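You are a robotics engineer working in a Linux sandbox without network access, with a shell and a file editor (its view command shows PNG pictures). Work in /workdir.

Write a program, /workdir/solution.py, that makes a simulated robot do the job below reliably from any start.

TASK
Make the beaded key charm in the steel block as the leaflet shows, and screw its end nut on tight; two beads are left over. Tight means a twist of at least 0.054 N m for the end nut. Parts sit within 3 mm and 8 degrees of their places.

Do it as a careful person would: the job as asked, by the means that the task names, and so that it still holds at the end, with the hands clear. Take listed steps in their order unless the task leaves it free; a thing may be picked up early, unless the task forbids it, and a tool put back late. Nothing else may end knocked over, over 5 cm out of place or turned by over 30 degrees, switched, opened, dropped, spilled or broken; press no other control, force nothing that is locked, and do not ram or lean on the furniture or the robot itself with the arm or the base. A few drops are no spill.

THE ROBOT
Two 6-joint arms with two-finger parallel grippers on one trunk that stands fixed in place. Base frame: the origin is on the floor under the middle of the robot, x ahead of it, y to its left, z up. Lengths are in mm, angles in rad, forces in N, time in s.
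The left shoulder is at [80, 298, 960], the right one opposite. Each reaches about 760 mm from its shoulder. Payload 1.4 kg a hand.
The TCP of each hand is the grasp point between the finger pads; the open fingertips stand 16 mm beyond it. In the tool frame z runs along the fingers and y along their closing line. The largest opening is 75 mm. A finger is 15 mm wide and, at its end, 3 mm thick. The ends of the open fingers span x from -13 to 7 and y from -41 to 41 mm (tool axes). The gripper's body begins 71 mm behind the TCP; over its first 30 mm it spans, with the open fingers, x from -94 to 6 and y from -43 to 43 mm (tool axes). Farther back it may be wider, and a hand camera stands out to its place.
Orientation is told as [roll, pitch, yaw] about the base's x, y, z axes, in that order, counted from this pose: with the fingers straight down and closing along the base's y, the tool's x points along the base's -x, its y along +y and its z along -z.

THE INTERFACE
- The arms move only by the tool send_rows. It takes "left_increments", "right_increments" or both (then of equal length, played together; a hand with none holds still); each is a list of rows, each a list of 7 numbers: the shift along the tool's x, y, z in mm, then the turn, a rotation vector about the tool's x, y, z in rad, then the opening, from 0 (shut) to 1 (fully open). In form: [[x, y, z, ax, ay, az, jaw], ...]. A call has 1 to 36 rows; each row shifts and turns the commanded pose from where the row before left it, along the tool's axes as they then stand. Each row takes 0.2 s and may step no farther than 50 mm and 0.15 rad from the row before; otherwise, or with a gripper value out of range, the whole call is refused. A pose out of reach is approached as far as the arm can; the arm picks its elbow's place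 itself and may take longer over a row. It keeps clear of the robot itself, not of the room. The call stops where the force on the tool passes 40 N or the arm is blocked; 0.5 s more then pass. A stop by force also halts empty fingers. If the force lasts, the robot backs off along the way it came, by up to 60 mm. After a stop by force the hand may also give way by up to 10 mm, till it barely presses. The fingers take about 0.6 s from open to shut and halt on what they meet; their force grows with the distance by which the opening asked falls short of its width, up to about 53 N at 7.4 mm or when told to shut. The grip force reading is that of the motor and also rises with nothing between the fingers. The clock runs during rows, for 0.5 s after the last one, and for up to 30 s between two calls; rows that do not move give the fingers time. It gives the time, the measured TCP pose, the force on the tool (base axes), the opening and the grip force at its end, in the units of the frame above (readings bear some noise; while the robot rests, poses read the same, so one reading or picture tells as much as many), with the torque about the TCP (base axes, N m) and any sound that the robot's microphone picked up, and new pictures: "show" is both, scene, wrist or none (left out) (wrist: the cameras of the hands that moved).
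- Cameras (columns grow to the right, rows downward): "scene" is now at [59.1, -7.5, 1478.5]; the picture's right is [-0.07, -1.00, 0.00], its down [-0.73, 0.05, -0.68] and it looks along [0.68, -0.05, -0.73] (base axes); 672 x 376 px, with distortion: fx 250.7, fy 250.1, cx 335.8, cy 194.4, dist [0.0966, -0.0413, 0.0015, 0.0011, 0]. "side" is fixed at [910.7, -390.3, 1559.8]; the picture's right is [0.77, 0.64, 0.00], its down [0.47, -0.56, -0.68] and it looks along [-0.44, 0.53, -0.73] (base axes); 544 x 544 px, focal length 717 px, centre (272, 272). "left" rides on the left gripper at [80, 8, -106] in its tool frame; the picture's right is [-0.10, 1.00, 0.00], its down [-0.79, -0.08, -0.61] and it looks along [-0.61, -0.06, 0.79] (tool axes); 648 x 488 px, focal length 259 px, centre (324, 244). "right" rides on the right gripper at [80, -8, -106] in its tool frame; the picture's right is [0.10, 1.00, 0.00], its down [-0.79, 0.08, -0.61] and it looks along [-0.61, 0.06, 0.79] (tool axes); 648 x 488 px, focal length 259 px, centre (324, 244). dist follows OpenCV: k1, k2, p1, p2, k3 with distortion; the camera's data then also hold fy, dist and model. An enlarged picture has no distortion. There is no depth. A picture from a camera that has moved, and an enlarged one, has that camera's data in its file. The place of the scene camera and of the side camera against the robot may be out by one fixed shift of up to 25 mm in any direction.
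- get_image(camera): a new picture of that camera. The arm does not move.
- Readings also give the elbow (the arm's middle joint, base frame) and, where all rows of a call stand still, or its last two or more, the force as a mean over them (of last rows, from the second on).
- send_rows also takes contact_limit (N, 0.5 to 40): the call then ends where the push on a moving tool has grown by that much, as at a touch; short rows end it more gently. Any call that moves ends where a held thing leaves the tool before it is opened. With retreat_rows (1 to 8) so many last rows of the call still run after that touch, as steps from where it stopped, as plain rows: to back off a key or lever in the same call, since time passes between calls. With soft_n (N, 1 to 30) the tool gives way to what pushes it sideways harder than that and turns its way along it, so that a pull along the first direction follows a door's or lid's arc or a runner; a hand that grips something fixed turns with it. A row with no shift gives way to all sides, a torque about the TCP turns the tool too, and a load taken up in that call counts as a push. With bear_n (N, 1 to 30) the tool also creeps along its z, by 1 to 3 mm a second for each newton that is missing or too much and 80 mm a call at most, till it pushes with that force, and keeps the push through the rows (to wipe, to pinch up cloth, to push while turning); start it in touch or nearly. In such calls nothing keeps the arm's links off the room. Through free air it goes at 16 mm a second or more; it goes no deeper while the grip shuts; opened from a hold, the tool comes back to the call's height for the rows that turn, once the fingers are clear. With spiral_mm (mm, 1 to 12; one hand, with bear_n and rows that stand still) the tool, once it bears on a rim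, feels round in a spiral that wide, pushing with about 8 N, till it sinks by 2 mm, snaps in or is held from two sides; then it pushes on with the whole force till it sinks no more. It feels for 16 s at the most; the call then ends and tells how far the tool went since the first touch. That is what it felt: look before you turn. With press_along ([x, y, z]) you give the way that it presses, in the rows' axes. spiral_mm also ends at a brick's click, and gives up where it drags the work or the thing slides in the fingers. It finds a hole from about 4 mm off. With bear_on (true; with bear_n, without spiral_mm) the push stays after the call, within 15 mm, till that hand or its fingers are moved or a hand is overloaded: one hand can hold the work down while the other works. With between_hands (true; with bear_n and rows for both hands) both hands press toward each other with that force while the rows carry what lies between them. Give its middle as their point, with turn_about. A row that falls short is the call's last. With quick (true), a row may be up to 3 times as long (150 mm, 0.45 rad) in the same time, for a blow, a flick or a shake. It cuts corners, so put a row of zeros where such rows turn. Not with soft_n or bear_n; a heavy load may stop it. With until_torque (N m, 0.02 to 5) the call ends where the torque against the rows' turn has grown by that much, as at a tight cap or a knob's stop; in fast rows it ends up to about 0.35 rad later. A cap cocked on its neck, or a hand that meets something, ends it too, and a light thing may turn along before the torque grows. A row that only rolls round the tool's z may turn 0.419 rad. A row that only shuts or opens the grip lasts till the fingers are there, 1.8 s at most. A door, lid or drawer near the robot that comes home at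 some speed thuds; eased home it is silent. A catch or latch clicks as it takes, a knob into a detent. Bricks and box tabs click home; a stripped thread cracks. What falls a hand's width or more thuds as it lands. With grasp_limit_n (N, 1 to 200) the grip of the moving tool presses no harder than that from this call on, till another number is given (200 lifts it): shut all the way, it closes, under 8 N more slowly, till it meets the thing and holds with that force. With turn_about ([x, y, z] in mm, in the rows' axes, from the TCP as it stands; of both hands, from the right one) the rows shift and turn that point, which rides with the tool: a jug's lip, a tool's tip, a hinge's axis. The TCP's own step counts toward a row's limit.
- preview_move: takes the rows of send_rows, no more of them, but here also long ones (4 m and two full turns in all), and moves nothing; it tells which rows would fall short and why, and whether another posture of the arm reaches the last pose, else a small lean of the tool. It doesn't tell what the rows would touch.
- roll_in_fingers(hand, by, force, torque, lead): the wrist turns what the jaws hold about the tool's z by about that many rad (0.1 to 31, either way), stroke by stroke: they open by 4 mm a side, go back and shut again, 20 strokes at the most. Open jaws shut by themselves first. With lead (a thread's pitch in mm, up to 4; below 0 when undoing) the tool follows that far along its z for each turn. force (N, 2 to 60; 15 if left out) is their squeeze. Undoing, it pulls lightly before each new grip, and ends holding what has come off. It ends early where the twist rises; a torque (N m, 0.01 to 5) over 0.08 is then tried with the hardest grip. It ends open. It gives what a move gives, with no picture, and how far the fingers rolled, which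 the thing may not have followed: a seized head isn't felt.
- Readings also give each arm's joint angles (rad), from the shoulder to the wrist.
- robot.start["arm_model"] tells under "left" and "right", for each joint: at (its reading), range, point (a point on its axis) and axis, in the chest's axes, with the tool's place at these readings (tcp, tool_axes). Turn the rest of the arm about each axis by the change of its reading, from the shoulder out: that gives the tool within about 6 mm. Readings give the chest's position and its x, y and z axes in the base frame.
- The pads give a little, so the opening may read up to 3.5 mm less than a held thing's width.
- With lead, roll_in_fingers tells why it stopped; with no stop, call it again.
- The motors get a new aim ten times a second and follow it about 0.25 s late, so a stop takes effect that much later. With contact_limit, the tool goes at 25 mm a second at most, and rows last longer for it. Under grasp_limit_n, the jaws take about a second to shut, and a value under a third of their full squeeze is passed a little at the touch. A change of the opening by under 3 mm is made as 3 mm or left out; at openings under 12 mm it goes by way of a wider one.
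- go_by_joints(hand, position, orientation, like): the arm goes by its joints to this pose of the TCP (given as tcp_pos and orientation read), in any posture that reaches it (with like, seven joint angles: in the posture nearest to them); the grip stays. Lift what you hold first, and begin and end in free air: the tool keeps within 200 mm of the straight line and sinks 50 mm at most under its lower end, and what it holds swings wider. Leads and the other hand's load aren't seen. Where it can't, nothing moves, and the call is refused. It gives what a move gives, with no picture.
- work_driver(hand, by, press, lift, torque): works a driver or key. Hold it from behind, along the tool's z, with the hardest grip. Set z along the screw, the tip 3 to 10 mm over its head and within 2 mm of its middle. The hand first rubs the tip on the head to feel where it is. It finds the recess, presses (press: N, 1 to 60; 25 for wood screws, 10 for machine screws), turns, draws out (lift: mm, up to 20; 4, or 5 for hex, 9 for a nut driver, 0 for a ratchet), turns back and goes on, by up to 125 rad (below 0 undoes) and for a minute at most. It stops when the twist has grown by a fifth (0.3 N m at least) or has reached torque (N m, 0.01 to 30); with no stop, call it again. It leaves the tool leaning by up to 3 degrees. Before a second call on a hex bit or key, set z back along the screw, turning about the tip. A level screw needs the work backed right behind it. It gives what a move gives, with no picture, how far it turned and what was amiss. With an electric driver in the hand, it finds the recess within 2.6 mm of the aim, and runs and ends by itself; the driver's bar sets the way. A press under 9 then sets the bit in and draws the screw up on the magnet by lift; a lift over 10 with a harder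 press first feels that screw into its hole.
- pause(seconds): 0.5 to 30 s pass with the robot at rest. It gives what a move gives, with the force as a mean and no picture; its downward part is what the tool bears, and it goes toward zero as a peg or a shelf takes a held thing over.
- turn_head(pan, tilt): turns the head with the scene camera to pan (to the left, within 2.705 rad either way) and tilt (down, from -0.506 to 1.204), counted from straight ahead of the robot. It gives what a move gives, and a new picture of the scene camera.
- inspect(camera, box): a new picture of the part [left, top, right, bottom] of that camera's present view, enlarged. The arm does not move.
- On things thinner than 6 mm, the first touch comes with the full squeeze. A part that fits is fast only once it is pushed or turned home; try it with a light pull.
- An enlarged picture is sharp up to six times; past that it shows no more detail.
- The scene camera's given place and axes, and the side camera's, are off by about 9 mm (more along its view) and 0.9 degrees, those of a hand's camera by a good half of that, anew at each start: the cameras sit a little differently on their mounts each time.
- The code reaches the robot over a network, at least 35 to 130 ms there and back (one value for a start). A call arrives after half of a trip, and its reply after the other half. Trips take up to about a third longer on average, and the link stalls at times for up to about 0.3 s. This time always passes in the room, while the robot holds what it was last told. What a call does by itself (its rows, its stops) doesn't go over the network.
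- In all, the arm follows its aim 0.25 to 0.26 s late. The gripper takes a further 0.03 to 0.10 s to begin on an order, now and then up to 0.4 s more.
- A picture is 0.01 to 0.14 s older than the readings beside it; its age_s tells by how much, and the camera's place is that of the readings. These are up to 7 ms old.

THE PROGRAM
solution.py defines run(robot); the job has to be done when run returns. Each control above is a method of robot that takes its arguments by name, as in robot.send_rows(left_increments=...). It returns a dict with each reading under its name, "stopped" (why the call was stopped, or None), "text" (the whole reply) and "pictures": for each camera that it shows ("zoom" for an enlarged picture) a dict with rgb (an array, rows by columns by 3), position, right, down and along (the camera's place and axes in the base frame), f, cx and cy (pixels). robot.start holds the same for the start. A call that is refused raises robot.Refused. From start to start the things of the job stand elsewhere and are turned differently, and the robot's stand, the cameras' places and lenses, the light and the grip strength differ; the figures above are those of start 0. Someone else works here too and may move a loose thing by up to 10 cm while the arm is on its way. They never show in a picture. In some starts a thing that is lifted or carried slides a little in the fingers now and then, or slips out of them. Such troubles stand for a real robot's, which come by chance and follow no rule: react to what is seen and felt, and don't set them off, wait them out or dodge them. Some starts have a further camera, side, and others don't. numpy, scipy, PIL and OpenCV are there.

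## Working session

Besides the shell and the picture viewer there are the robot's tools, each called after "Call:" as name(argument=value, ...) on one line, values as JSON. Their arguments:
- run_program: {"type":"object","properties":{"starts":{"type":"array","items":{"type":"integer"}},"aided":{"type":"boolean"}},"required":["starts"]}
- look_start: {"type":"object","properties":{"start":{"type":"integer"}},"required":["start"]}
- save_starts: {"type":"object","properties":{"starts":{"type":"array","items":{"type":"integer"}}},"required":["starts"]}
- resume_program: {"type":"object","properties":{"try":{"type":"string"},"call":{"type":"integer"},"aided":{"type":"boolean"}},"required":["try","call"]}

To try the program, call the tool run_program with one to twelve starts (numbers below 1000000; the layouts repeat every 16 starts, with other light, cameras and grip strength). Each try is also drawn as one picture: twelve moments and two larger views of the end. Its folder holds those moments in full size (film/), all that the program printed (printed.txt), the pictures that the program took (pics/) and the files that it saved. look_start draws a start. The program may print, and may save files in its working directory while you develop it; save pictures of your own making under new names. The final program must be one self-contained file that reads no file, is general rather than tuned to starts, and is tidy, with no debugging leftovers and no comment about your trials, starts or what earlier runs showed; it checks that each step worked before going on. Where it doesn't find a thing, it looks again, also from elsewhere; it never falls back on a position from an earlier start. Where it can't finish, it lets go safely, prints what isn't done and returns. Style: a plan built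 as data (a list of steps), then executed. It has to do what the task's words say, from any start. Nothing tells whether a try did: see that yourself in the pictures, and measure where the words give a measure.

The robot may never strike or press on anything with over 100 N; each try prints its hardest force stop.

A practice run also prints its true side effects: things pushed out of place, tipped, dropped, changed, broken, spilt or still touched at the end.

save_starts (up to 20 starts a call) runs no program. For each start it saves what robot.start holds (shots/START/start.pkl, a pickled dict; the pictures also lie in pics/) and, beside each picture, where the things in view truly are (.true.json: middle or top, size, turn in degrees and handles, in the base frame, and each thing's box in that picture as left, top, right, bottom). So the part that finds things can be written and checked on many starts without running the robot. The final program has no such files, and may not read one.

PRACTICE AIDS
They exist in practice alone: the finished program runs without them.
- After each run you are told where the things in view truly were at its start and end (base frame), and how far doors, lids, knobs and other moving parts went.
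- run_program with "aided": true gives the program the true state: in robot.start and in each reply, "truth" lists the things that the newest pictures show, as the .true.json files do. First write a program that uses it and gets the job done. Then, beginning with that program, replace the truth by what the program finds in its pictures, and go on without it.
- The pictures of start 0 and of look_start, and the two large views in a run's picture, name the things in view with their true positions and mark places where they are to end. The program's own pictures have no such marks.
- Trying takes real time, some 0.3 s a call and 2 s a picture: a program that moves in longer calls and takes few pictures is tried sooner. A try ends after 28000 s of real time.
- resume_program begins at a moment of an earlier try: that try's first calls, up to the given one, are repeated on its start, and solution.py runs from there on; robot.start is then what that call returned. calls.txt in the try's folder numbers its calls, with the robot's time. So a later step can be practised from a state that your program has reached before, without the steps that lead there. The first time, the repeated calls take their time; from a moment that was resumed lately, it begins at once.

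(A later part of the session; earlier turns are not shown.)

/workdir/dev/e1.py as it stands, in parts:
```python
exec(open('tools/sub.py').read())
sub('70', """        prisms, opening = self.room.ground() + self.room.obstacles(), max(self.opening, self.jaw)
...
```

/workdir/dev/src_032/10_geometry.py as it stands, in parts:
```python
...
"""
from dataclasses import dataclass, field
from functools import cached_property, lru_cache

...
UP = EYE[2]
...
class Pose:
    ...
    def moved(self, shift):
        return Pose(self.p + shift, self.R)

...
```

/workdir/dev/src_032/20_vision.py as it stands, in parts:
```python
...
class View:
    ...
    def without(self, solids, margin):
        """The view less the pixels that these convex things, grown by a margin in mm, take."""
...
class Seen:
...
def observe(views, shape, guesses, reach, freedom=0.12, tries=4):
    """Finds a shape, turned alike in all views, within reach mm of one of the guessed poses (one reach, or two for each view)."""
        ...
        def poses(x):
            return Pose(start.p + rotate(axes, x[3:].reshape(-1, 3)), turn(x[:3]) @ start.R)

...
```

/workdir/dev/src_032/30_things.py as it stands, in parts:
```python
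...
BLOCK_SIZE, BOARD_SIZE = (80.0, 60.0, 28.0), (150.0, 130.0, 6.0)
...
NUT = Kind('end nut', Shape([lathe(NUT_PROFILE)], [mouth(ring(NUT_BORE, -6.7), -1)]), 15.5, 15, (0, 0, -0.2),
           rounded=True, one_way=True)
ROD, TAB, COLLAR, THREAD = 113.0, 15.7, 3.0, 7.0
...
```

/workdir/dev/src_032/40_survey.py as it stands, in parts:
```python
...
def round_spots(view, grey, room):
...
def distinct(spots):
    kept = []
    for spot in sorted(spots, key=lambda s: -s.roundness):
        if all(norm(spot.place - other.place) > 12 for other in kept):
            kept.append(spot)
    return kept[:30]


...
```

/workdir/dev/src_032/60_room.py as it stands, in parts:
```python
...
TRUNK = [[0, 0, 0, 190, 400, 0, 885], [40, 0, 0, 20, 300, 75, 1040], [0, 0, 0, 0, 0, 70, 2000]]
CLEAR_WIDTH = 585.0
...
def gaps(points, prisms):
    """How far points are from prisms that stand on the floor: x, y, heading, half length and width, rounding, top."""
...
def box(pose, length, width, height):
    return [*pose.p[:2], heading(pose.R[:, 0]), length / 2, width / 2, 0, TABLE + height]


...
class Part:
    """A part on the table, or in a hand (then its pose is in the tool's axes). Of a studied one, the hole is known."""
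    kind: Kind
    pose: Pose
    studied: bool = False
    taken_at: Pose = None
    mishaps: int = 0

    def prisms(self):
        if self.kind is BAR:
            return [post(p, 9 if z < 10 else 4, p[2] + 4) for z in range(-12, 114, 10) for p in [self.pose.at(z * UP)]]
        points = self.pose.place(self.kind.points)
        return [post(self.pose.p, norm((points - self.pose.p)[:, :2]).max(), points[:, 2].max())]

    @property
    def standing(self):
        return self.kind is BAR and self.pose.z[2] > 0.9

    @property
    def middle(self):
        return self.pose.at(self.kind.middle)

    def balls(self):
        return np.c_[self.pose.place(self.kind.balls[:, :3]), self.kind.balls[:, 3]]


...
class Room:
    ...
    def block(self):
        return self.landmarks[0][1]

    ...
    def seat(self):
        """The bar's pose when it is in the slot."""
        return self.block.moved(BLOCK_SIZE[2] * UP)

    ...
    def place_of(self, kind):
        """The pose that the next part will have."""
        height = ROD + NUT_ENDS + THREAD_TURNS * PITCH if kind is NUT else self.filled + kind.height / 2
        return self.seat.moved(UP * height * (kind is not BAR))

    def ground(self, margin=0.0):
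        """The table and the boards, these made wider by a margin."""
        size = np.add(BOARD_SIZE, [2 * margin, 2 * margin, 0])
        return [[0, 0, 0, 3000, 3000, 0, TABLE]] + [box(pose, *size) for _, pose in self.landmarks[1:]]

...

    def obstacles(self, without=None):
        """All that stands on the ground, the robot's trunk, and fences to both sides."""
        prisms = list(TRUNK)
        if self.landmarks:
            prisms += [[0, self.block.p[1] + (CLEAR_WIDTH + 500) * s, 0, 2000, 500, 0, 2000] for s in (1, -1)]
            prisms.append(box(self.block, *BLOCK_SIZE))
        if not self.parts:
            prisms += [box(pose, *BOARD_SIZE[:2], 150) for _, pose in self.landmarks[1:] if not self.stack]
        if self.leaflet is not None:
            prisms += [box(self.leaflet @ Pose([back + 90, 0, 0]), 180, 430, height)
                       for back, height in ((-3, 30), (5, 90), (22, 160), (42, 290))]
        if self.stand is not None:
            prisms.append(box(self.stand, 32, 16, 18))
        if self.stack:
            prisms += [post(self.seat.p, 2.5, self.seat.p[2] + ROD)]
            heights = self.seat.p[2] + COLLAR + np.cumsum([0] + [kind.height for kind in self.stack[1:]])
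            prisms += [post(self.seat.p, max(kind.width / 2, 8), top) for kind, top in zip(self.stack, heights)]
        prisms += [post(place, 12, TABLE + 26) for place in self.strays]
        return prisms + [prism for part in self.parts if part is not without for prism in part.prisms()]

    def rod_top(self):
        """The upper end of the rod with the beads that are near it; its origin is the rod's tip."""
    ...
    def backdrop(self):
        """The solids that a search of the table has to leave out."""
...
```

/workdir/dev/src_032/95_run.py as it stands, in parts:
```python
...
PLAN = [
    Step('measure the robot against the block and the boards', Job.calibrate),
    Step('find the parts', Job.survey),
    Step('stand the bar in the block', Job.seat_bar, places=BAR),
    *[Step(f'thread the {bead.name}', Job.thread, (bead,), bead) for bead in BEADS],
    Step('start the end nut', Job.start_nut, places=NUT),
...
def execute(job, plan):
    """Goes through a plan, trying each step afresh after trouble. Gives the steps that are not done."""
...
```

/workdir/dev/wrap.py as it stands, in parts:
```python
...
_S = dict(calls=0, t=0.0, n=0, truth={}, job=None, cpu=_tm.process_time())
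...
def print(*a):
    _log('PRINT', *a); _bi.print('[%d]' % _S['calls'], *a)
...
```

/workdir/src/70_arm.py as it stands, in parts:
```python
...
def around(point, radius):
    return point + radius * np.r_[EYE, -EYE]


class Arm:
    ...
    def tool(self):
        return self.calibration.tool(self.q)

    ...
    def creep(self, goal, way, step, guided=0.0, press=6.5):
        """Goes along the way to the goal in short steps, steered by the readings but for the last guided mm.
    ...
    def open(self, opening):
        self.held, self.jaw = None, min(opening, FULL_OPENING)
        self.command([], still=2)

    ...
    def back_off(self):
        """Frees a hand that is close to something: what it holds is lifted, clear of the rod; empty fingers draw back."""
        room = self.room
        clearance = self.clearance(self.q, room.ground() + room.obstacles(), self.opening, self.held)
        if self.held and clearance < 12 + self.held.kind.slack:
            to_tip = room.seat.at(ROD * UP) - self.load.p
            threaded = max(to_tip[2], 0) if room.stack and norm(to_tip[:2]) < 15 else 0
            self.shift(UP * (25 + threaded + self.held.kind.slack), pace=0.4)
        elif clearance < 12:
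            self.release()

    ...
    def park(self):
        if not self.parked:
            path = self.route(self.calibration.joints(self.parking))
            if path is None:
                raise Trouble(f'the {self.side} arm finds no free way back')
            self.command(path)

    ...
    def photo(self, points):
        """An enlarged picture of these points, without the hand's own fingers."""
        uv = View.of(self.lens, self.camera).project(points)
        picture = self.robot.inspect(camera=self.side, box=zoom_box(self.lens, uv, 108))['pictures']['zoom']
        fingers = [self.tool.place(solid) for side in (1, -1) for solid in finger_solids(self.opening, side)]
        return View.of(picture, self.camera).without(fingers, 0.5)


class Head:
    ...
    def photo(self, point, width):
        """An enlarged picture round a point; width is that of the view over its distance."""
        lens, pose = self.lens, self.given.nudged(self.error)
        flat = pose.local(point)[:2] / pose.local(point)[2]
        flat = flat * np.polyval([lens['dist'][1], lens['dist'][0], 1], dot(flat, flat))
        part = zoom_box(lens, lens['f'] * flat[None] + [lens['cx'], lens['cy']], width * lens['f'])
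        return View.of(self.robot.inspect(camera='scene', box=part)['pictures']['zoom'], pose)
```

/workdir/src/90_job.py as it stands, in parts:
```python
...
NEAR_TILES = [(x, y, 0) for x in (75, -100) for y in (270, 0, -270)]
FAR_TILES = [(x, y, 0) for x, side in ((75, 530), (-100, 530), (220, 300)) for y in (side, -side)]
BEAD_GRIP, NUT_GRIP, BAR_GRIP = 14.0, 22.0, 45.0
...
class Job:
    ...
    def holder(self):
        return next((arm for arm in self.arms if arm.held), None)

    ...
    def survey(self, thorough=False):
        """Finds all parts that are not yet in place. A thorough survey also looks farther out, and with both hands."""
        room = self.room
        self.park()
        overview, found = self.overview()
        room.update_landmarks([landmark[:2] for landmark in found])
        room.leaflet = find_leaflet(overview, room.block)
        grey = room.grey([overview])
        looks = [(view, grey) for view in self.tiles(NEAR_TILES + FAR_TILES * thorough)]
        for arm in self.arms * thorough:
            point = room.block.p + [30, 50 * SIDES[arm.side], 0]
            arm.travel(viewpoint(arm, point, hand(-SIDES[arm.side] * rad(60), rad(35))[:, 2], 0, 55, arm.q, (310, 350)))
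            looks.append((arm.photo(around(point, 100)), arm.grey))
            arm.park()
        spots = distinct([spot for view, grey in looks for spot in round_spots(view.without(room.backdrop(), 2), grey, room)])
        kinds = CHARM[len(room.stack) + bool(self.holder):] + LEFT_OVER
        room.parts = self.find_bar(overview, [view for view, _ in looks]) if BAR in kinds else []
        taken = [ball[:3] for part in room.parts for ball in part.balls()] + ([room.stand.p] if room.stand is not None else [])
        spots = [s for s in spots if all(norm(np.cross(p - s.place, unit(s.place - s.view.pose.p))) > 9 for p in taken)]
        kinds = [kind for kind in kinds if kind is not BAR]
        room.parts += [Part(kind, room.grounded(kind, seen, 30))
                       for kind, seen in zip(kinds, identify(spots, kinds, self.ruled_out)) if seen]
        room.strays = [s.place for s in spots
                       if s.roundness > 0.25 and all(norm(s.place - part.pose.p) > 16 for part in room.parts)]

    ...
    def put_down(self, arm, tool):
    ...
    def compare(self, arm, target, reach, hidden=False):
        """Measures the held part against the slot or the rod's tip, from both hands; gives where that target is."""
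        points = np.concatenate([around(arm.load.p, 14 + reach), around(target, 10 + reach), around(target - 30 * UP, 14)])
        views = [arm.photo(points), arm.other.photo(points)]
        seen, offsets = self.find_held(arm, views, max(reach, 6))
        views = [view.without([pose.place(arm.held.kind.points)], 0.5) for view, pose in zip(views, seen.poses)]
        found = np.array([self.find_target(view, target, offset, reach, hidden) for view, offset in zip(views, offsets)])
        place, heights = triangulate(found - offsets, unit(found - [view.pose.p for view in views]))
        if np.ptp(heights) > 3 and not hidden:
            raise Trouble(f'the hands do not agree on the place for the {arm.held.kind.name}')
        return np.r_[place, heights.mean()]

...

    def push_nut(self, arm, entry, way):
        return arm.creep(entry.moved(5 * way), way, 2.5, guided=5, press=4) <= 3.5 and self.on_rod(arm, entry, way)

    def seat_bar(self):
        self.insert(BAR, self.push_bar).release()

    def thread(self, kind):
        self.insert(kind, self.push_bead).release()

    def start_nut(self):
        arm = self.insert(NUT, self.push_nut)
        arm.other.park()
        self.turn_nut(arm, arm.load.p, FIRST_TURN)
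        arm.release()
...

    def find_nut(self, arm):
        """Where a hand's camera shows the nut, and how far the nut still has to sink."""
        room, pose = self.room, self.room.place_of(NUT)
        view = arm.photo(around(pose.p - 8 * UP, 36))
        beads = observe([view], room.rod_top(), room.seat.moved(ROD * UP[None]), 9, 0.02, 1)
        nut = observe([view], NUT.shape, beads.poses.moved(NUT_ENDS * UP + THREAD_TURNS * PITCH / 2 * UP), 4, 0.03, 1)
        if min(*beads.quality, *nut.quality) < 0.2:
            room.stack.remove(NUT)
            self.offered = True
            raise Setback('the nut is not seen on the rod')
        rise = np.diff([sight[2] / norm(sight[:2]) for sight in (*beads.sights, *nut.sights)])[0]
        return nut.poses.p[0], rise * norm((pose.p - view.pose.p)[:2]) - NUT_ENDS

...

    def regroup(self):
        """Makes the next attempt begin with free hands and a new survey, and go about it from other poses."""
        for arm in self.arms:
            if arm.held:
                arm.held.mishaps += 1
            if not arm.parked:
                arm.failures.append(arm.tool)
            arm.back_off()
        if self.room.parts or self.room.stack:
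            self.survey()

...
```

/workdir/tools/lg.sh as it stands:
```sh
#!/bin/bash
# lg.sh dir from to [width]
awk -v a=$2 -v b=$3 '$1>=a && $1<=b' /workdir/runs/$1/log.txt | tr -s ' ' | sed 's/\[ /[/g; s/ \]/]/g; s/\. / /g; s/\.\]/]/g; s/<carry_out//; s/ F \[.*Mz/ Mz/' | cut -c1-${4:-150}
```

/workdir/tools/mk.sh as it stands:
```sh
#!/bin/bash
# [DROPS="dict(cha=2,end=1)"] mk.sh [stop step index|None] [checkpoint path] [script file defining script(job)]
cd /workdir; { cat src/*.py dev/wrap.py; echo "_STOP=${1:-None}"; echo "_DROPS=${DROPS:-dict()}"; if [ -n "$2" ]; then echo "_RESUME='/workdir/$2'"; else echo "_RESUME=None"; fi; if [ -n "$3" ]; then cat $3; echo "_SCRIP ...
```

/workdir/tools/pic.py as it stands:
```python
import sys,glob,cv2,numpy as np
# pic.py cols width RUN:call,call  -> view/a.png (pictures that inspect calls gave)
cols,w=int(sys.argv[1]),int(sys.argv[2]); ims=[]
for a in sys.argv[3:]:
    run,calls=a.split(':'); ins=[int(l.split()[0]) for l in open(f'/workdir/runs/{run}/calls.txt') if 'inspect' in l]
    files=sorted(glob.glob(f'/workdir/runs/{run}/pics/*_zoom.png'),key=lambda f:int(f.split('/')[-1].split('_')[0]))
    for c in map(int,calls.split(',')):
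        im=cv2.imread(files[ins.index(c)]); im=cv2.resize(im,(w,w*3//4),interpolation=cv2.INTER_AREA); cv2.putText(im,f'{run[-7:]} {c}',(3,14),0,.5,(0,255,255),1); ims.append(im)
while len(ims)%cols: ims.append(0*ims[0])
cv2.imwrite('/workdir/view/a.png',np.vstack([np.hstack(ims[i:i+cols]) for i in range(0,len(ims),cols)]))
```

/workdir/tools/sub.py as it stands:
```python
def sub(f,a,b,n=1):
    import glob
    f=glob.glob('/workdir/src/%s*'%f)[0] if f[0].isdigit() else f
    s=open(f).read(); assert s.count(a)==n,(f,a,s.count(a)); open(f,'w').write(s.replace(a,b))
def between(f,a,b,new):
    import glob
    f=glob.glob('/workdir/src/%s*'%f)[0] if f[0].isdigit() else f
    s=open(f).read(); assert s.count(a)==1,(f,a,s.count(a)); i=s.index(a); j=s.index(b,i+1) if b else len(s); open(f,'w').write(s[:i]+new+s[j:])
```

```bash
cd /workdir; for c in 197 344 420; do tools/lg.sh 033_start95 $((c-8)) $c 170 | grep -E "obs|heights|hold|travel<bring"; echo; done; tools/lg.sh 033_start62 425 433 170 | grep -E "obs|heights|hold|travel<bring"; python tools/pic.py 4 400 033_start95:196,197,343,344,419,420 033_start62:432,433
```

```text
 192 299 CHECKPOINT holding
 193 303 l park<travel<bring 17 at [234.3 438.6 998.5] yl -0 -0 lag [0.7 1.4 1.5] [0.4 -0 -0.1] o 35.4 0 Mz 0.05
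 194 306 r travel<bring<insert 13 at [466.7 -32.2 918.6] yl 64 23 lag [0.1 0.1 -2.8] [-0.1 0 -0.2] o 21.6 14 Mz 0.05
 195 311 l travel<bring<insert 19 at [475 78 925] yl -100 68 lag [-0.6 0.9 -0.9] [0.3 0.4 -0.1] o 35.4 0 Mz 0.01
 197 311 obs find_held q [63 69] shift [-0.2 -0.4 -0.2] [1.5 0.1 -1.9] z [0.7 0.4 100]
 197 311 obs find_target q [35] shift [-0.3 -0.2 -0.3] z [0.2 -0 100]
 197 311 obs find_target q [56] shift [-0.1 -0.8 -1.1] z [0.6 0 100]
 197 311 heights [852.8 882.2]

 340 500 CHECKPOINT holding
 341 505 l travel<bring<insert 20 at [470.3 -20.3 916.4] yl -90 45 lag [-1.5 -1 -0.3] [-0.2 0.1 -0.6] o 17.4 14 Mz 0.03
 342 509 r travel<bring<insert 15 at [451.7 -117.4 944.1] yl 80 53 lag [-3 -0.7 -1.2] [-0.1 0.4 0.1] o 35.6 0 Mz 0.00
 344 509 obs find_held q [50 43] shift [-0.2 -0.2 1.1] [-2.9 2.4 2.1] z [-1 1.8 100]
 344 509 obs find_target q [55] shift [0.4 2.6 0.9] z [0.4 -0.7 100]
 344 509 obs find_target q [67] shift [0.3 1 -0.5] z [-0.1 -0.2 100]
 344 509 heights [879.4 882.5]

 415 582 CHECKPOINT holding
 416 586 l park<travel<bring 17 at [234 439.2 999.1] yl 0 0 lag [1 0.8 0.9] [0.1 0.2 -0.2] o 31.0 0 Mz 0.03
 417 589 r travel<bring<insert 13 at [465.3 -34.8 914] yl 64 45 lag [0.3 0.2 0] [-0 0 0.2] o 15.0 10 Mz 0.07
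 418 594 l travel<bring<insert 18 at [471.5 65 949.2] yl -100 52 lag [0.3 -0.6 1] [-0.1 0.1 -0.3] o 31.0 0 Mz 0.05
 420 594 obs find_held q [59 54] shift [0 0.2 -0.2] [2.7 1.1 -2] z [0.4 -0.2 100]
 420 594 obs find_target q [61] shift [-0.5 2.7 1.9] z [2.9 -0 100]
 420 594 obs find_target q [54] shift [-2.2 1.2 1.7] z [-0.7 0.1 100]
 420 594 heights [885.2 881.6]

 425 640 obs find_held q [58 46] shift [1.2 -1.3 -0.8] [-6.2 -1.7 -2.4] z [3.5 0.5 99.9]
 425 640 obs find_target q [62] shift [-0.2 0.7 0] z [0.5 0.7 100]
 425 640 obs find_target q [56] shift [0.1 -2.8 0.2] z [0.2 0.6 100]
 425 640 heights [884.8 884.7]
 425 640 hold [2.3 0.4 6.1] [-49.2 0.6 -87.1] target [7 1.5 116.7] load [-2.8 0.2 15.6] yaw -177.6 apart 137
 431 644 obs find_held q [59 15] shift [1.6 -1.9 -1.2] [-5.9 0.2 5.6] z [6 2 99.8]
 433 644 obs find_held q [60 43] shift [3.7 -5 -3.2] [-11.6 -0.1 -9.9] z [5.7 1.7 99.8]
 433 644 obs find_target q [68] shift [1.4 -2 -1.1] z [0.3 0.4 100]
 433 644 obs find_target q [52] shift [0.1 -2.4 0.7] z [0.3 0.4 100]
 433 644 heights [891.3 890.3]
 433 644 hold [3.3 0.5 4.9] [-49.1 0.9 -87.1] target [14.2 -1.4 122.8] load [-6.6 3.4 15.2] yaw -177.2 apart 137
```

View /workdir/view/a.png

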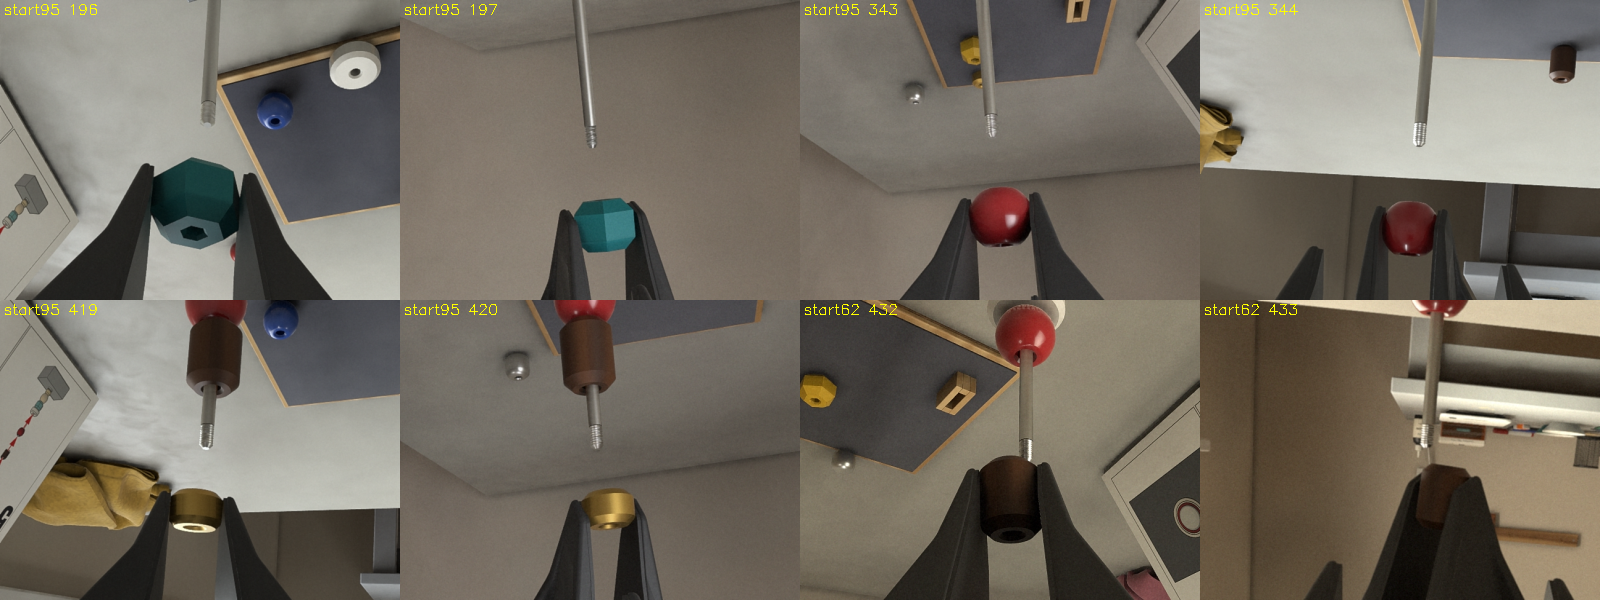

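```bash
cd /workdir
cat > dev/e2.py <<'E'
exec(open('tools/sub.py').read())
sub('10', "from dataclasses import dataclass, field\n", "from contextlib import suppress\nfrom dataclasses import dataclass, field\n")
sub('60', '''    """A part on the table, or in a hand (then its pose is in the tool's axes). Of a studied one, the hole is known."""
''', '''    """A part on the table, or in a hand (then its pose is in the tool's axes).

    Of a studied one the hole is known; a caught one may have taken on the rod's thread, and must not be lifted.
    """
''')
sub('60', "    studied: bool = False\n", "    studied: bool = False\n    caught: bool = False\n")
sub('70', '''what it holds is lifted, clear of the rod; empty fingers draw back."""''', '''what it holds is lifted, clear of the rod; else the fingers draw back."""''')
sub('70', "if self.held and clearance < 12 + self.held.kind.slack:", "if self.held and not self.held.caught and clearance < 12 + self.held.kind.slack:")
between('90', "    def push_nut(", "    def seat_bar", '''    def push_nut(self, arm, entry, way):
        """Presses the nut on the rod's tip, where its thread takes. In doubt, a light pull shows if the beads follow it."""
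        home, arm.held.caught = entry.moved(5 * way), True
        if arm.creep(home, way, 2.5, guided=5, press=4) <= 3.5 and self.on_rod(arm, entry, way):
            return True
        before = self.find_beads(arm.other)[1]
        held_back = arm.creep(arm.tool.moved(-6.5 * way), -way, 3, guided=7, press=14) > 3
        arm.held.caught = held_back or (self.find_beads(arm.other)[1].poses.p - before.poses.p)[0, 2] > 2.5
        if arm.held.caught:
            arm.creep(home, way, 2.5, guided=12, press=4)
        return arm.held.caught

''')
between('90', "    def find_nut(", "        nut = observe(", '''    def find_beads(self, arm):
        """A hand's view of the upper end of the rod, and how it shows the beads there."""
        tip = self.room.seat.moved(ROD * UP)
        view = arm.photo(around(tip.p - 3 * UP, 36))
        return view, observe([view], self.room.rod_top(), tip[None], 9, 0.02, 1)

    def find_nut(self, arm):
        """Where a hand's camera shows the nut, and how far the nut still has to sink."""
        room, pose = self.room, self.room.place_of(NUT)
        view, beads = self.find_beads(arm)
''')
sub('90', "if np.ptp(heights) > 3 and not hidden:", "if np.ptp(heights) > reach / 2 and not hidden:")
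sub('90', "FAR_TILES = [(x, y, 0) for x, side in ((75, 530), (-100, 530), (220, 300)) for y in (side, -side)]",
 "FAR_TILES = [(x, y, 0) for x, side in ((75, 530), (-100, 530), (220, 300), (-235, 135), (-235, 400)) for y in (side, -side)]")
sub('90', """        spots = distinct([spot for view, grey in looks for spot in round_spots(view.without(room.backdrop(), 2), grey, room)])
""", """        spots = distinct([spot for view, grey in looks for spot in round_spots(view.without(room.backdrop(), 2), grey, room)
                          if gaps(spot.place, room.bounds()) > 45])
""")
sub('60', '''    def obstacles(self, without=None):
        """All that stands on the ground, the robot's trunk, and fences to both sides."""
        prisms = list(TRUNK)
        if self.landmarks:
            prisms += [[0, self.block.p[1] + (CLEAR_WIDTH + 500) * s, 0, 2000, 500, 0, 2000] for s in (1, -1)]
            prisms.append(box(self.block, *BLOCK_SIZE))
''', '''    def bounds(self):
        """The robot's trunk, and fences to both sides of the block."""
        return TRUNK + [[0, self.block.p[1] + (CLEAR_WIDTH + 500) * s, 0, 2000, 500, 0, 2000] for s in (1, -1)]

    def obstacles(self, without=None):
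        """The bounds and all that stands on the ground."""
        prisms = self.bounds() + [box(self.block, *BLOCK_SIZE)] if self.landmarks else list(TRUNK)
''')
between('90', "    def regroup(", None, '''    def clear_out(self):
        """Takes the hands away from where they are, an empty one first; one that is hemmed in waits for the other."""
        for arm in sorted(self.arms, key=lambda arm: bool(arm.held)) * 2:
            with suppress(Trouble):
                arm.back_off()
                arm.park()

    def regroup(self):
        """Makes the next attempt begin with a new survey, and go about it from other poses."""
        for arm in self.arms:
            if arm.held:
                arm.held.mishaps += 1
            if not arm.parked:
                arm.failures.append(arm.tool)
        self.clear_out()
        if self.room.parts or self.room.stack:
            self.survey()

    def let_go(self):
        """Puts what is held back where it was taken, and takes the hands away."""
        self.clear_out()
        if self.holder:
            self.put_down(self.holder, self.holder.held.taken_at)
        self.park()
''')
E
python dev/e2.py; cat > dev/s_nut.py <<'E'
def script(job):
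    job.robot = _S['robot']
    old = Job.on_rod; n = [0]
    def on_rod(job, *a):
        old(job, *a); return False
    Job.on_rod = on_rod
    print('left', [s.name for s in execute(job, PLAN[10:])])
E
tools/mk.sh None runs/033_start92/cp_532.pkl dev/s_nut.py; grep -n "def back_off" -A12 src/70_arm.py
```

```text
199:    def back_off(self):
200-        """Frees a hand that is close to something: what it holds is lifted, clear of the rod; else the fingers draw back."""
201-        room = self.room
202-        clearance = self.clearance(self.q, room.ground() + room.obstacles(), self.opening, self.held)
203-        if self.held and not self.held.caught and clearance < 12 + self.held.kind.slack:
204-            to_tip = room.seat.at(ROD * UP) - self.load.p
205-            threaded = max(to_tip[2], 0) if room.stack and norm(to_tip[:2]) < 15 else 0
206-            self.shift(UP * (25 + threaded + self.held.kind.slack), pace=0.4)
207-        elif clearance < 12:
208-            self.release()
209-
210-    def leg(self, start, end):
211-        """Joint angles from start to end, about a row apart."""
```

```bash
cd /workdir; cat > dev/e3.py <<'E'
exec(open('tools/sub.py').read())
sub('90', """            with suppress(Trouble):
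                arm.back_off()
                arm.park()
""", """            if not arm.parked:
                with suppress(Trouble):
                    arm.back_off()
                    arm.park()
""")
E
python dev/e3.py; tools/mk.sh None runs/033_start92/cp_532.pkl dev/s_nut.py
```

```text
(no output)
```

Call:
resume_program(try="033_start92", call=532, aided=true)

```text
start 92: the program ran to its end; ended at 1115 s after 146 calls; force stops 0; side effects: none; picture: runs/035_start92/film.png
truly, at the start (base frame, mm): charm bar middle [527.0, -72.0, 810.0], turned -90.0 degrees; brass spacer bead middle [543.0, 230.0, 751.0], turned -128.0 degrees; round birch bead middle [469.0, 240.0, 755.0], turned -81.0 degrees; teal faceted bead middle [409.0, -96.0, 750.0], turned -84.0 degrees; white disc bead middle [487.0, 167.0, 749.0], turned -48.0 degrees; round red bead middle [585.0, 300.0, 748.0], turned 165.0 degrees; walnut barrel bead middle [487.0, 336.0, 750.0], turned 161.0 degrees; brass spacer bead middle [417.0, -173.0, 748.0], turned 93.0 degrees; end nut middle [572.0, -196.0, 747.0], turned -70.0 degrees; bead board middle [492.0, 248.0, 743.0], turned -90.0 degrees; round blue bead middle [528.0, 196.0, 754.0], turned -90.0 degrees; slotted steel block middle [512.0, 68.0, 754.0], turned -90.0 degrees; yellow faceted bead middle [462.0, -114.0, 753.0], turned -90.0 degrees; bar board middle [492.0, -112.0, 748.0], turned -90.0 degrees
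truly, at the end (base frame, mm): charm bar middle [512.0, 68.0, 817.0], turned 88.0 degrees; brass spacer bead middle [512.0, 68.0, 776.0], turned -69.0 degrees; round birch bead middle [512.0, 68.0, 790.0], turned -158.0 degrees; teal faceted bead middle [512.0, 68.0, 807.0], turned -102.0 degrees; white disc bead middle [512.0, 68.0, 821.0], turned -40.0 degrees; round red bead middle [512.0, 68.0, 835.0], turned 72.0 degrees; walnut barrel bead middle [512.0, 68.0, 852.0], turned -13.0 degrees; brass spacer bead middle [512.0, 68.0, 867.0], turned 115.0 degrees; end nut middle [512.0, 68.0, 881.0], turned 40.0 degrees; bead board middle [492.0, 248.0, 743.0], turned -90.0 degrees; yellow faceted bead middle [461.0, -111.0, 753.0], turned -91.0 degrees; round blue bead middle [528.0, 196.0, 754.0], turned -90.0 degrees
[678] left []
```

```bash
cd /workdir; tools/lg.sh 035_start92 540 572 190 | grep -v -E "colour|CHECKPOINT|heights|find_target"
```

```text
 540 792 obs find_held q [63 37] shift [-0.6 -0.9 0.3] [0.9 -0.5 0.1] z [1.7 1.9 100]
 540 792 hold [2.3 0.1 12.2] [-70.7 0.2 -70.8] target [1.4 2.5 112.8] load [-0.8 1.3 15] yaw 19.9 apart 135
 541 794 r creep<push_nut 1 at [507.7 69.9 903.6] yl 62 43 lag [1.2 -0.3 1.8] [0.2 -0 -0.1] o 14.6 10 Mz -0.04
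 542 795 r creep<push_nut 1 at [508.3 70.7 904.1] yl 62 44 lag [0.6 -1.2 -1.2] [0 0.1 -0.1] o 14.6 9 Mz -0.01
 543 796 r creep<push_nut 1 at [508.1 70.2 902] yl 63 43 lag [0.7 -0.8 -1.6] [0.1 0.1 -0.2] o 14.6 9 Mz 0.01
 544 796 r creep<push_nut 1 at [508.5 68.9 897.9] yl 62 43 lag [0.3 0.5 -0] [0.1 -0.3 0.2] o 14.6 10 Mz 0.06
 545 797 r creep<push_nut 1 at [509.1 70.1 896.7] yl 63 44 lag [-0.3 -0.8 -1.4] [-0.2 0.3 -0.3] o 14.6 9 Mz -0.02
 546 798 r creep<push_nut 1 at [510 73.1 896.8] yl 62 44 lag [-1.2 -3.9 -4] [-0.6 0.6 -0.1] o 14.6 10 Mz 0.07
 548 798 obs find_held q [53 22] shift [-0.2 -0.2 0.1] [0.2 -0.1 -0.7] z [-0.9 1.1 100]
 548 798 hold [2.2 0 12.4] [-70.7 0.2 -70.8] target [4.2 8.4 113.4] load [-1.3 -1.8 5] yaw 19.9 apart 139
 548 798 on_rod False
 549 798 obs find_beads q [59] shift [4.3 4.5 -0.3] z [2.6 0.9 100]
 550 800 r creep<push_nut 1 at [510.1 73.2 896.5] yl 62 44 lag [-0.1 -0.1 -0.7] [-0.1 -0.1 -0] o 14.6 10 Mz 0.02
 551 800 r creep<push_nut 1 at [509 72.4 897.9] yl 62 44 lag [1 0.8 0.8] [0.4 -0.4 0] o 14.6 10 Mz 0.03
 552 801 r creep<push_nut 1 at [509.8 72.4 900] yl 62 44 lag [0.2 0.9 1.7] [0.2 -0.4 0.1] o 14.6 10 Mz 0.02
 553 802 r creep<push_nut 1 at [509 72.5 900.4] yl 62 44 lag [1.1 0.8 4.3] [0.5 -0.4 0.1] o 14.6 9 Mz 0.03
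 554 803 r creep<push_nut 1 at [509 72.7 905.7] yl 62 44 lag [1.1 0.7 2] [0.4 -0.6 0] o 14.6 10 Mz 0.00
 555 803 obs find_beads q [62] shift [3.3 4 8.2] z [1.8 -0.8 100]
 556 804 r creep<push_nut 1 at [509.9 69.8 904.2] yl 62 43 lag [-0.9 -0.2 1.1] [0.1 -0.1 0.1] o 14.6 10 Mz -0.02
 557 805 r creep<push_nut 1 at [508.8 70.3 903] yl 62 43 lag [0.1 -0.8 -0.2] [0.1 -0.2 -0] o 14.6 10 Mz 0.01
 558 806 r creep<push_nut 1 at [508.3 69.4 899.6] yl 62 43 lag [0.6 0 0.6] [0.2 -0.3 -0] o 14.6 9 Mz 0.03
 559 806 r creep<push_nut 1 at [508.2 69.2 897.7] yl 62 43 lag [0.6 0.2 0.1] [0.2 -0.3 0.1] o 14.6 10 Mz -0.01
 560 807 r creep<push_nut 1 at [508.9 70.2 896.6] yl 62 44 lag [-0.1 -0.8 -1.3] [-0.1 0.1 -0.1] o 14.6 10 Mz 0.00
 561 808 r creep<push_nut 1 at [510.5 70.8 896.3] yl 62 44 lag [-1.8 -1.5 -3.5] [-0.4 0.4 -0.1] o 14.6 9 Mz 0.00
 562 809 r creep<push_nut 1 at [511.8 71.8 896.5] yl 62 45 lag [-3 -2.6 -6.2] [-0.8 0.9 -0] o 14.6 9 Mz -0.01
 563 813 l park<start_nut 17 at [234.8 440.7 1000] yl 0 -0 lag [0.2 -0.7 -0] [-0.3 -0.1 -0] o 31.0 0 Mz 0.01
 564 816 r turn_nut<start_nut 11 at [506.6 77.9 894.2] yl -8 44 lag [-2 3.1 -3.9] [0.8 0.2 0.2] o 14.6 10 Mz 0.12
 565 818 r open<release<start_nut 0 at [509.1 77.3 896.8] yl -8 44 lag [-4.5 3.7 -6.5] [0.6 0.6 0.4] o 30.4 0 Mz 0.01
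 566 819 r shift<release 1 at [473.9 85.4 929.8] yl -8 43 lag [-0.1 -0.3 3.1] [0.2 -0.3 0] o 30.4 0 Mz 0.06
 567 819 obs in_place q [67] shift [-3.3 2.1 2.5] z [0.4 -0.3 100]
 567 819 STEP screw the end nut tight cpu 1
 568 825 r park<tighten 18 at [236.4 -402.4 999.4] yl -0 0 lag [-1.4 0.2 0.6] [-0.2 0.4 0.3] o 30.4 0 Mz -0.06
 569 830 l travel<tighten 17 at [482.3 52.9 923] yl 35 42 lag [0.5 0.5 0.5] [0.2 -0.2 0.2] o 31.0 0 Mz -0.05
 570 830 obs find_beads q [62] shift [-1.1 -2.2 1.1] z [1 -2.7 100]
 570 830 obs find_nut q [64] shift [-0.5 0.3 2.5] z [0.6 -2.3 100]
 570 830 nut [-1.6 -1.8 1.5] to sink 4.6
 571 831 l settle<tighten 1 at [501.8 67.3 893.8] yl 35 42 lag [1.2 -0.4 1.4] [-0.2 -0.4 0.1] o 31.0 0 Mz 0.07
 572 832 l settle<tighten 1 at [504 65 898.1] yl 35 42 lag [-0.9 1.9 -2.9] [0.1 0.4 -0] o 31.0 0 Mz -0.08
```

```bash
cd /workdir; ls runs/033_start75/cp_5* runs/033_start75/cp_4*; tools/mk.sh 4 runs/033_start52/cp_91.pkl
```

```text
runs/033_start75/cp_406.pkl
runs/033_start75/cp_427.pkl
runs/033_start75/cp_438.pkl
runs/033_start75/cp_45.pkl
runs/033_start75/cp_457.pkl
runs/033_start75/cp_481.pkl
runs/033_start75/cp_493.pkl
runs/033_start75/cp_511.pkl
runs/033_start75/cp_527.pkl
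runs/033_start75/cp_559.pkl
runs/033_start75/cp_58.pkl
runs/033_start75/cp_591.pkl
```

Call:
resume_program(try="033_start52", call=91, aided=true)

```text
start 52: the program ran to its end; ended at 428 s after 149 calls; force stops 0; side effects: none; picture: runs/036_start52/film.png
truly, at the start (base frame, mm): charm bar middle [477.0, -122.0, 810.0], turned -90.0 degrees; brass spacer bead middle [516.0, 182.0, 745.0], turned 172.0 degrees; round birch bead middle [423.0, 179.0, 755.0], turned -106.0 degrees; teal faceted bead middle [398.0, -120.0, 754.0], turned 43.0 degrees; white disc bead middle [419.0, 111.0, 745.0], turned 126.0 degrees; round red bead middle [560.0, 282.0, 748.0], turned 59.0 degrees; walnut barrel bead middle [414.0, 241.0, 756.0], turned 95.0 degrees; brass spacer bead middle [368.0, -246.0, 745.0], turned 5.0 degrees; end nut middle [522.0, -168.0, 747.0], turned -87.0 degrees; yellow faceted bead middle [412.0, -164.0, 753.0], turned -90.0 degrees; bar board middle [442.0, -162.0, 748.0], turned -90.0 degrees; slotted steel block middle [462.0, 18.0, 754.0], turned -90.0 degrees; bead board middle [429.0, 207.0, 743.0], turned -87.0 degrees; round blue bead middle [467.0, 157.0, 754.0], turned -87.0 degrees; leaflet middle [720.0, 15.0, 873.0], turned -81.0 degrees
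truly, at the end (base frame, mm): charm bar middle [462.0, 18.0, 817.0], turned 90.0 degrees; brass spacer bead middle [516.0, 182.0, 745.0], turned 172.0 degrees; round birch bead middle [423.0, 179.0, 755.0], turned -106.0 degrees; teal faceted bead middle [397.0, -120.0, 754.0], turned 43.0 degrees; white disc bead middle [419.0, 111.0, 745.0], turned 126.0 degrees; round red bead middle [560.0, 282.0, 748.0], turned 59.0 degrees; walnut barrel bead middle [414.0, 241.0, 756.0], turned 95.0 degrees; brass spacer bead middle [463.0, 19.0, 776.0], turned 0.0 degrees; end nut middle [522.0, -168.0, 747.0], turned -87.0 degrees; slotted steel block middle [462.0, 18.0, 754.0], turned -90.0 degrees; yellow faceted bead middle [411.0, -164.0, 753.0], turned -90.0 degrees; bar board middle [441.0, -162.0, 748.0], turned -90.0 degrees; round blue bead middle [467.0, 157.0, 754.0], turned -87.0 degrees; bead board middle [429.0, 207.0, 743.0], turned -87.0 degrees; leaflet middle [720.0, 15.0, 873.0], turned -81.0 degrees
[95] stand the bar in the block: the left arm did not get there: it fell short
[109] stand the bar in the block: the left arm did not get there: it fell short
[144] stand the bar in the block: the charm bar had to be pushed into the open
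[176] stand the bar in the block: the charm bar lies wrongly in the fingers
```

```bash
cd /workdir; tools/lg.sh 036_start52 95 215 170 | grep -v -E "colour|CHECKPOINT|heights|find_target|creep|settle"
```

```text
 95 196 SHORT ['left hand out of reach, approached as far as the arm can: row 19 (row 19: the arm would meet the other arm; short by 20.0 mm and 0.07 rad)']
 95 196 l travel<bring<insert 19 at [497.7 179.8 880.7] yl -106 43 lag [0 0 0] [0 0 0] o 75.0 0
 95 196 PRINT stand the bar in the block: the left arm did not get there: it fell short
 96 200 l park<clear_out<regroup 18 at [237 442.2 996] yl -0 -0 lag [-2 -2.2 4] [-0.1 -0.4 0.5] o 75.0 0 Mz 0.03
 97 202 r shift<back_off 1 at [458.2 31 944.4] yl -33 60 lag [-1.3 -0.3 -1.5] [-0.2 0.2 -0] o 2.8 51 Mz 0.01
 98 206 r park<clear_out<regroup 17 at [357.9 -438.9 943.6] yl 0 0 lag [-1 -1.1 1.4] [-0.1 0.3 -0.1] o 2.8 51 Mz 0.00
 105 206 survey [('brass', 520, 189, 745, 0), ('birch', 427, 185, 755, 0), ('teal ', 403, -115, 754, 0), ('white', 423, 118, 745, 0), ('red b', 563, 290, 748, 0), ('walnu
 105 206 STEP stand the bar in the block cpu 7
 106 217 r travel<bring<insert 17 at [458.1 33.9 916] yl -33 59 lag [-1.1 -3.2 1.8] [-0.4 0 0] o 2.8 51 Mz -0.02
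 107 217 obs find_slide q [55] shift [1.9 -1.2 23.4] z [-2.4 1.4 100]
 107 217 slide 0.5984428819568673 TRUE [-3 -6.6 0.3] tilt 1 yaw 74.0
 108 219 r shift<bring 1 at [457.4 31.5 852.7] yl -33 60 lag [-0.5 -0.9 0.8] [-0 -0.1 0] o 2.8 51 Mz -0.02
 109 223 SHORT ['left hand out of reach, approached as far as the arm can: row 19 (row 19: the arm would meet the other arm; short by 12.0 mm and 0.052 rad)']
 109 223 l travel<bring<insert 18 at [478.5 188.8 852.1] yl -98 51 lag [0 0 0] [0 0 0] o 75.0 0
 109 223 PRINT stand the bar in the block: the left arm did not get there: it fell short
 110 228 l park<clear_out<regroup 17 at [235.5 438.9 997.8] yl -0 0 lag [-0.5 1.1 2.2] [0.3 0.4 0.1] o 75.0 0 Mz -0.04
 111 230 r shift<back_off 1 at [457.2 30.6 941.3] yl -33 60 lag [-0.2 0 2.1] [0.1 -0.2 -0.1] o 2.8 51 Mz 0.02
 112 234 r park<clear_out<regroup 17 at [356.7 -438.5 945.4] yl -0 0 lag [0.2 -1.5 -0.4] [0.2 0.1 -0.1] o 2.8 51 Mz 0.01
 119 234 survey [('brass', 374, -242, 745, 0), ('birch', 427, 185, 755, 0), ('teal ', 403, -115, 755, 0), ('white', 423, 118, 746, 0), ('red b', 563, 291, 748, 0), ('waln
 119 234 STEP stand the bar in the block cpu 14
 120 245 r travel<put_down<take 15 at [332.5 -167.5 782.7] yl 90 -30 lag [-0.6 1.5 0.4] [0.1 -0.1 0] o 2.8 51 Mz 0.01
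 130 252 r open<put_down<take 0 at [330.9 -167.1 758.6] yl 91 -30 lag [1 1.1 -3.2] [0.4 -0.3 0.1] o 15.8 0 Mz -0.02
 131 254 r put_down<take 1 at [334.2 -164.7 812.2] yl 88 -29 lag [-2.3 -1.4 -1.2] [-0.6 0.7 0.1] o 15.8 0 Mz 0.00
 131 254 grip left charm bar cost 6.4 yl -90 45 hold [-31.8 0 46.1] [70.7 -0 -70.7] open 17 cpu 12.7
 132 270 r park<travel<pick_up 15 at [234.2 -438.8 995.1] yl 0 0 lag [0.8 -1.2 4.9] [-0.5 0.2 0.1] o 15.8 0 Mz 0.03
 133 277 l travel<pick_up<take 21 at [303.7 -155.1 834.4] yl -60 23 lag [1 0.9 -1.8] [0.3 0.2 0.1] o 16.8 0 Mz -0.03
 134 277 obs examine q [33] shift [-6 -2.1 -1.9] z [8.9 98.2 -16.5]
 134 277 part charm bar [325.5 -222 746.1] tilt 99 TRUE [-4.8 -0.6 6.9] tilt 93 yaw 179.0
 134 277 NO GRIP
 135 282 r open<choose_grip<pick_up 0 at [233.5 -438.2 996.2] yl 1 0 lag [1.5 -1.8 3.8] [-0.9 0.4 0.2] o 2.9 0 Mz 0.02
 136 288 l park<travel<choose_grip 21 at [234.8 439.2 997.9] yl -0 0 lag [0.2 0.8 2.1] [0.2 0.3 0.1] o 16.8 0 Mz -0.03
 137 293 r travel<choose_grip<pick_up 22 at [351.1 -168.3 795.9] yl 158 0 lag [-1.6 -1.8 -1.4] [-0.6 0.2 -0.1] o 2.9 0 Mz 0.02
 143 301 r choose_grip<pick_up 1 at [297.6 -171.5 758.8] yl 158 -0 lag [-0 1.4 0.7] [0.5 -0.4 -0.1] o 2.9 0 Mz 0.07
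 144 302 r shift<choose_grip 1 at [299.8 -169.8 799.3] yl 158 -0 lag [-2.2 -0.3 0.2] [0.2 0.1 -0.2] o 2.9 0 Mz 0.06
 144 302 PRINT stand the bar in the block: the charm bar had to be pushed into the open
 145 307 r park<clear_out<regroup 22 at [236.1 -440.6 999.1] yl -0 0 lag [-1.1 0.6 0.9] [0.3 0.3 0.1] o 2.9 0 Mz 0.00
 153 307 obs <genexpr> q [46] shift [2.8 1.2 0.4] z [39.9 91.4 -6.8]
 153 307 obs <genexpr> q [29] shift [0.7 3.3 0.3] z [-37.4 -92.6 -4.3]
 153 307 survey [('charm', 269, -206, 748, 93), ('brass', 520, 189, 745, 0), ('birch', 427, 185, 755, 0), ('teal ', 403, -115, 754, 0), ('white', 423, 118, 746, 0), ('red
 153 307 STEP stand the bar in the block cpu 41
 154 320 l travel<in_place 15 at [433.6 64.4 843.7] yl -70 38 lag [3.1 1.7 -1.2] [0.3 -0.2 0.2] o 16.8 0 Mz 0.00
 155 320 obs in_place q [6] shift [-6.5 -1.6 -3.2] z [0.5 1.2 100]
 156 324 l park<travel<in_place 15 at [234.5 438.7 998.5] yl -0 0 lag [0.5 1.3 1.5] [0 0.3 0] o 16.8 0 Mz 0.06
 157 328 r travel<in_place 17 at [441.5 -16.6 831.1] yl 70 45 lag [0.4 1.8 1.2] [0.2 -0.4 0.2] o 2.9 0 Mz 0.02
 158 328 obs in_place q [11] shift [-5.4 4.3 5.5] z [0.2 -0.2 100]
 158 328 grip right charm bar cost 4.9 yl 67 -33 hold [38.6 -0 38.6] [-86.6 0 -50] open 17 cpu 0.1
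 159 331 r travel<pick_up<take 8 at [278.6 -168.5 825.2] yl 90 15 lag [-1 -0.8 -1.4] [-0.3 0.2 -0.1] o 16.9 0 Mz -0.02
 160 331 obs examine q [40] shift [1.8 -0.7 0.6] z [39.9 91.6 -5.2]
 160 331 part charm bar [270.5 -206.7 748.1] tilt 93 TRUE [-4.9 -3.7 -0.6] tilt 93 yaw 161.0
 160 331 grip right charm bar cost 3.0 yl 66 -33 hold [38.6 -0 38.6] [-86.6 0 -50] open 17 cpu 0.1
 161 335 r travel<pick_up<take 9 at [292.3 -157.7 824.4] yl 66 -33 lag [-0.4 -0.1 0.1] [-0.3 0.3 0.1] o 16.9 0 Mz 0.01
 162 335 obs examine q [29 41] shift [1.3 -0.5 -0.6] [1.7 -2.8 -1] z [39.2 91.7 -7.2]
 162 335 part charm bar [272.6 -209 750.1] tilt 94 TRUE [-6.6 -1.5 -1.6] tilt 93 yaw 161.0
 162 335 grip right charm bar cost 2.8 yl 67 -34 hold [39 -0 37.7] [-86.6 0 -50] open 17 cpu 0.1
 163 337 r travel<pick_up<take 2 at [294.7 -159.9 786] yl 66 -34 lag [-1.1 0.1 -0.6] [0 0.2 0.1] o 16.9 0 Mz -0.03
 168 342 r close<pick_up<take 0 at [294.4 -158.8 758.9] yl 66 -34 lag [-0.8 -1.1 0.9] [-0.1 0.2 0.2] o 2.8 51 Mz -0.01
 169 343 r pick_up<take 2 at [294.3 -157.4 800.9] yl 66 -34 lag [-0.7 -2.5 3.5] [-0.1 0.3 0] o 2.8 51 Mz 0.02
 170 344 r shift<pick_up 1 at [295.6 -157.7 866.6] yl 66 -34 lag [-2 -2.1 2.8] [-0.2 0.2 0.2] o 2.8 51 Mz -0.01
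 171 348 r travel<bring<insert 16 at [468.1 11.3 917.6] yl 95 60 lag [-0 0.3 2.1] [0.4 -0.4 0] o 2.8 51 Mz -0.05
 172 348 obs find_slide q [57] shift [-0.1 -0.4 24.1] z [1.3 -1 100]
 172 348 slide -0.1049526904148437 TRUE [-5.9 -4.9 -0.2] tilt 1 yaw 135.0
 173 350 r shift<bring 1 at [464.6 12.7 851] yl 95 60 lag [3.5 -1.1 3.6] [-0.1 -0.1 -0.3] o 2.8 51 Mz 0.04
 174 354 l travel<bring<insert 15 at [340.6 31.3 888.9] yl -10 38 lag [-0.6 1 0.6] [0.1 0.1 0.1] o 16.8 0 Mz 0.01
 176 354 obs find_held q [54 63] shift [-0.1 -1.3 0.2] [-1.1 -0.8 0.1] z [0.4 0.1 100]
 176 354 hold [40.8 0.1 37] [-86.8 -0 -49.6] target [-0.1 -0.7 0.5] load [-3.6 1 28.7] yaw 44.9 apart 92
 176 354 PRINT stand the bar in the block: the charm bar lies wrongly in the fingers
 177 359 l park<clear_out<regroup 15 at [234.1 438.8 999] yl -0 0 lag [0.9 1.2 1] [0.3 0.1 -0.1] o 16.8 0 Mz 0.04
 178 361 r shift<back_off 1 at [467.6 11.1 941.2] yl 95 60 lag [0.4 0.5 3.4] [0.1 -0.2 -0.2] o 2.8 51 Mz 0.02
 179 365 r park<clear_out<regroup 18 at [358.4 -439.5 943.8] yl 0 0 lag [-1.5 -0.5 1.2] [-0.2 0.2 -0.2] o 2.8 51 Mz 0.00
 186 365 survey [('brass', 520, 189, 745, 0), ('birch', 427, 185, 755, 0), ('teal ', 403, -115, 754, 0), ('white', 423, 118, 746, 0), ('red b', 563, 290, 748, 0), ('walnu
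 186 365 STEP stand the bar in the block cpu 50
 187 374 r travel<bring<insert 16 at [458.4 13.9 916.6] yl 50 60 lag [0.9 1.1 2.9] [0.1 -0.6 0.1] o 2.8 51 Mz -0.02
 188 374 obs find_slide q [60] shift [0.7 0.6 23.8] z [0.7 -0.9 100]
 188 374 slide 0.1483796848152276 TRUE [-2.9 -6.1 -1.1] tilt 0 yaw 92.0
 189 376 r shift<bring 1 at [458.9 13.6 851.9] yl 50 60 lag [0.5 1.5 2.8] [0.3 -0.1 0.1] o 2.8 51 Mz -0.06
 190 379 l travel<bring<insert 13 at [375.6 111 889] yl -50 38 lag [-0.7 1 0.5] [0.2 -0.2 -0.1] o 16.8 0 Mz -0.02
 192 379 obs find_held q [57 60] shift [-0.5 -0.7 0.3] [0.2 1.4 -1] z [0.6 0.9 100]
 192 379 hold [40.6 0.1 37.8] [-87.1 -0.1 -49.1] target [-1.4 -1 1.4] load [1.2 -0.2 28.5] yaw 2.4 apart 90
 202 388 r open<release<seat_bar 0 at [457.5 13.6 823.4] yl 48 61 lag [-0.6 0 0.7] [-0.2 -0.1 0] o 18.8 0 Mz -0.03
 203 389 r shift<release 1 at [433.9 -15.2 855.9] yl 48 61 lag [-3.2 -0.4 0.3] [-0.5 0.6 -0.2] o 18.8 0 Mz -0.03
 204 389 obs in_place q [62] shift [-1 -2.6 0.9] z [-0.1 -0.4 100]
 204 389 STEP thread the brass spacer bead cpu 51
 204 389 grip right brass spacer bead cost 2.1 yl 60 45 hold [3.9 -0 13.9] [-70.7 0 -70.7] open 29 cpu 0.2
 205 393 r travel<pick_up<take 14 at [367.2 -247.6 822.9] yl 100 15 lag [-1.7 -2.7 0.5] [-0.4 0.5 -0.2] o 28.8 0 Mz 0.06
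 206 393 obs examine q [71] shift [-1.7 -0.6 1.9] z [0.9 0.3 100]
 206 393 part brass spacer bead [372.3 -240.9 745.2] tilt 0 TRUE [-4.3 -5.1 -0.2] tilt 0 yaw 5.0
 206 393 grip right brass spacer bead cost 2.3 yl 65 45 hold [3.9 -0 13.9] [-70.7 0 -70.7] open 29 cpu 0.1
 207 396 r travel<pick_up<take 8 at [370.1 -247.7 821.8] yl 65 45 lag [-0.8 0.5 1] [-0.2 0 0.1] o 28.8 0 Mz -0.03
 208 396 obs examine q [70 66] shift [0.3 -1.2 1.7] [0.6 -3.2 2] z [0.5 0 100]
 208 396 part brass spacer bead [373.6 -242.3 745.9] tilt 0 TRUE [-5.6 -3.7 -0.9] tilt 0 yaw 5.0
 208 396 grip right brass spacer bead cost 2.3 yl 60 45 hold [3.9 -0 13.9] [-70.7 0 -70.7] open 29 cpu 0.1
 209 397 r travel<pick_up<take 3 at [370.9 -247.7 784.3] yl 60 45 lag [-0.8 -0.7 0.2] [-0.1 0.3 -0] o 28.8 0 Mz 0.09
 214 402 r close<pick_up<take 0 at [370.4 -248.6 758.6] yl 60 45 lag [-0.3 0.1 0.8] [-0.2 -0 0.3] o 15.3 14 Mz -0.01
 215 403 r pick_up<take 2 at [371.4 -248.4 802.9] yl 60 45 lag [-1.4 -0 0.6] [0.1 0.3 -0.1] o 15.3 14 Mz 0.01
```

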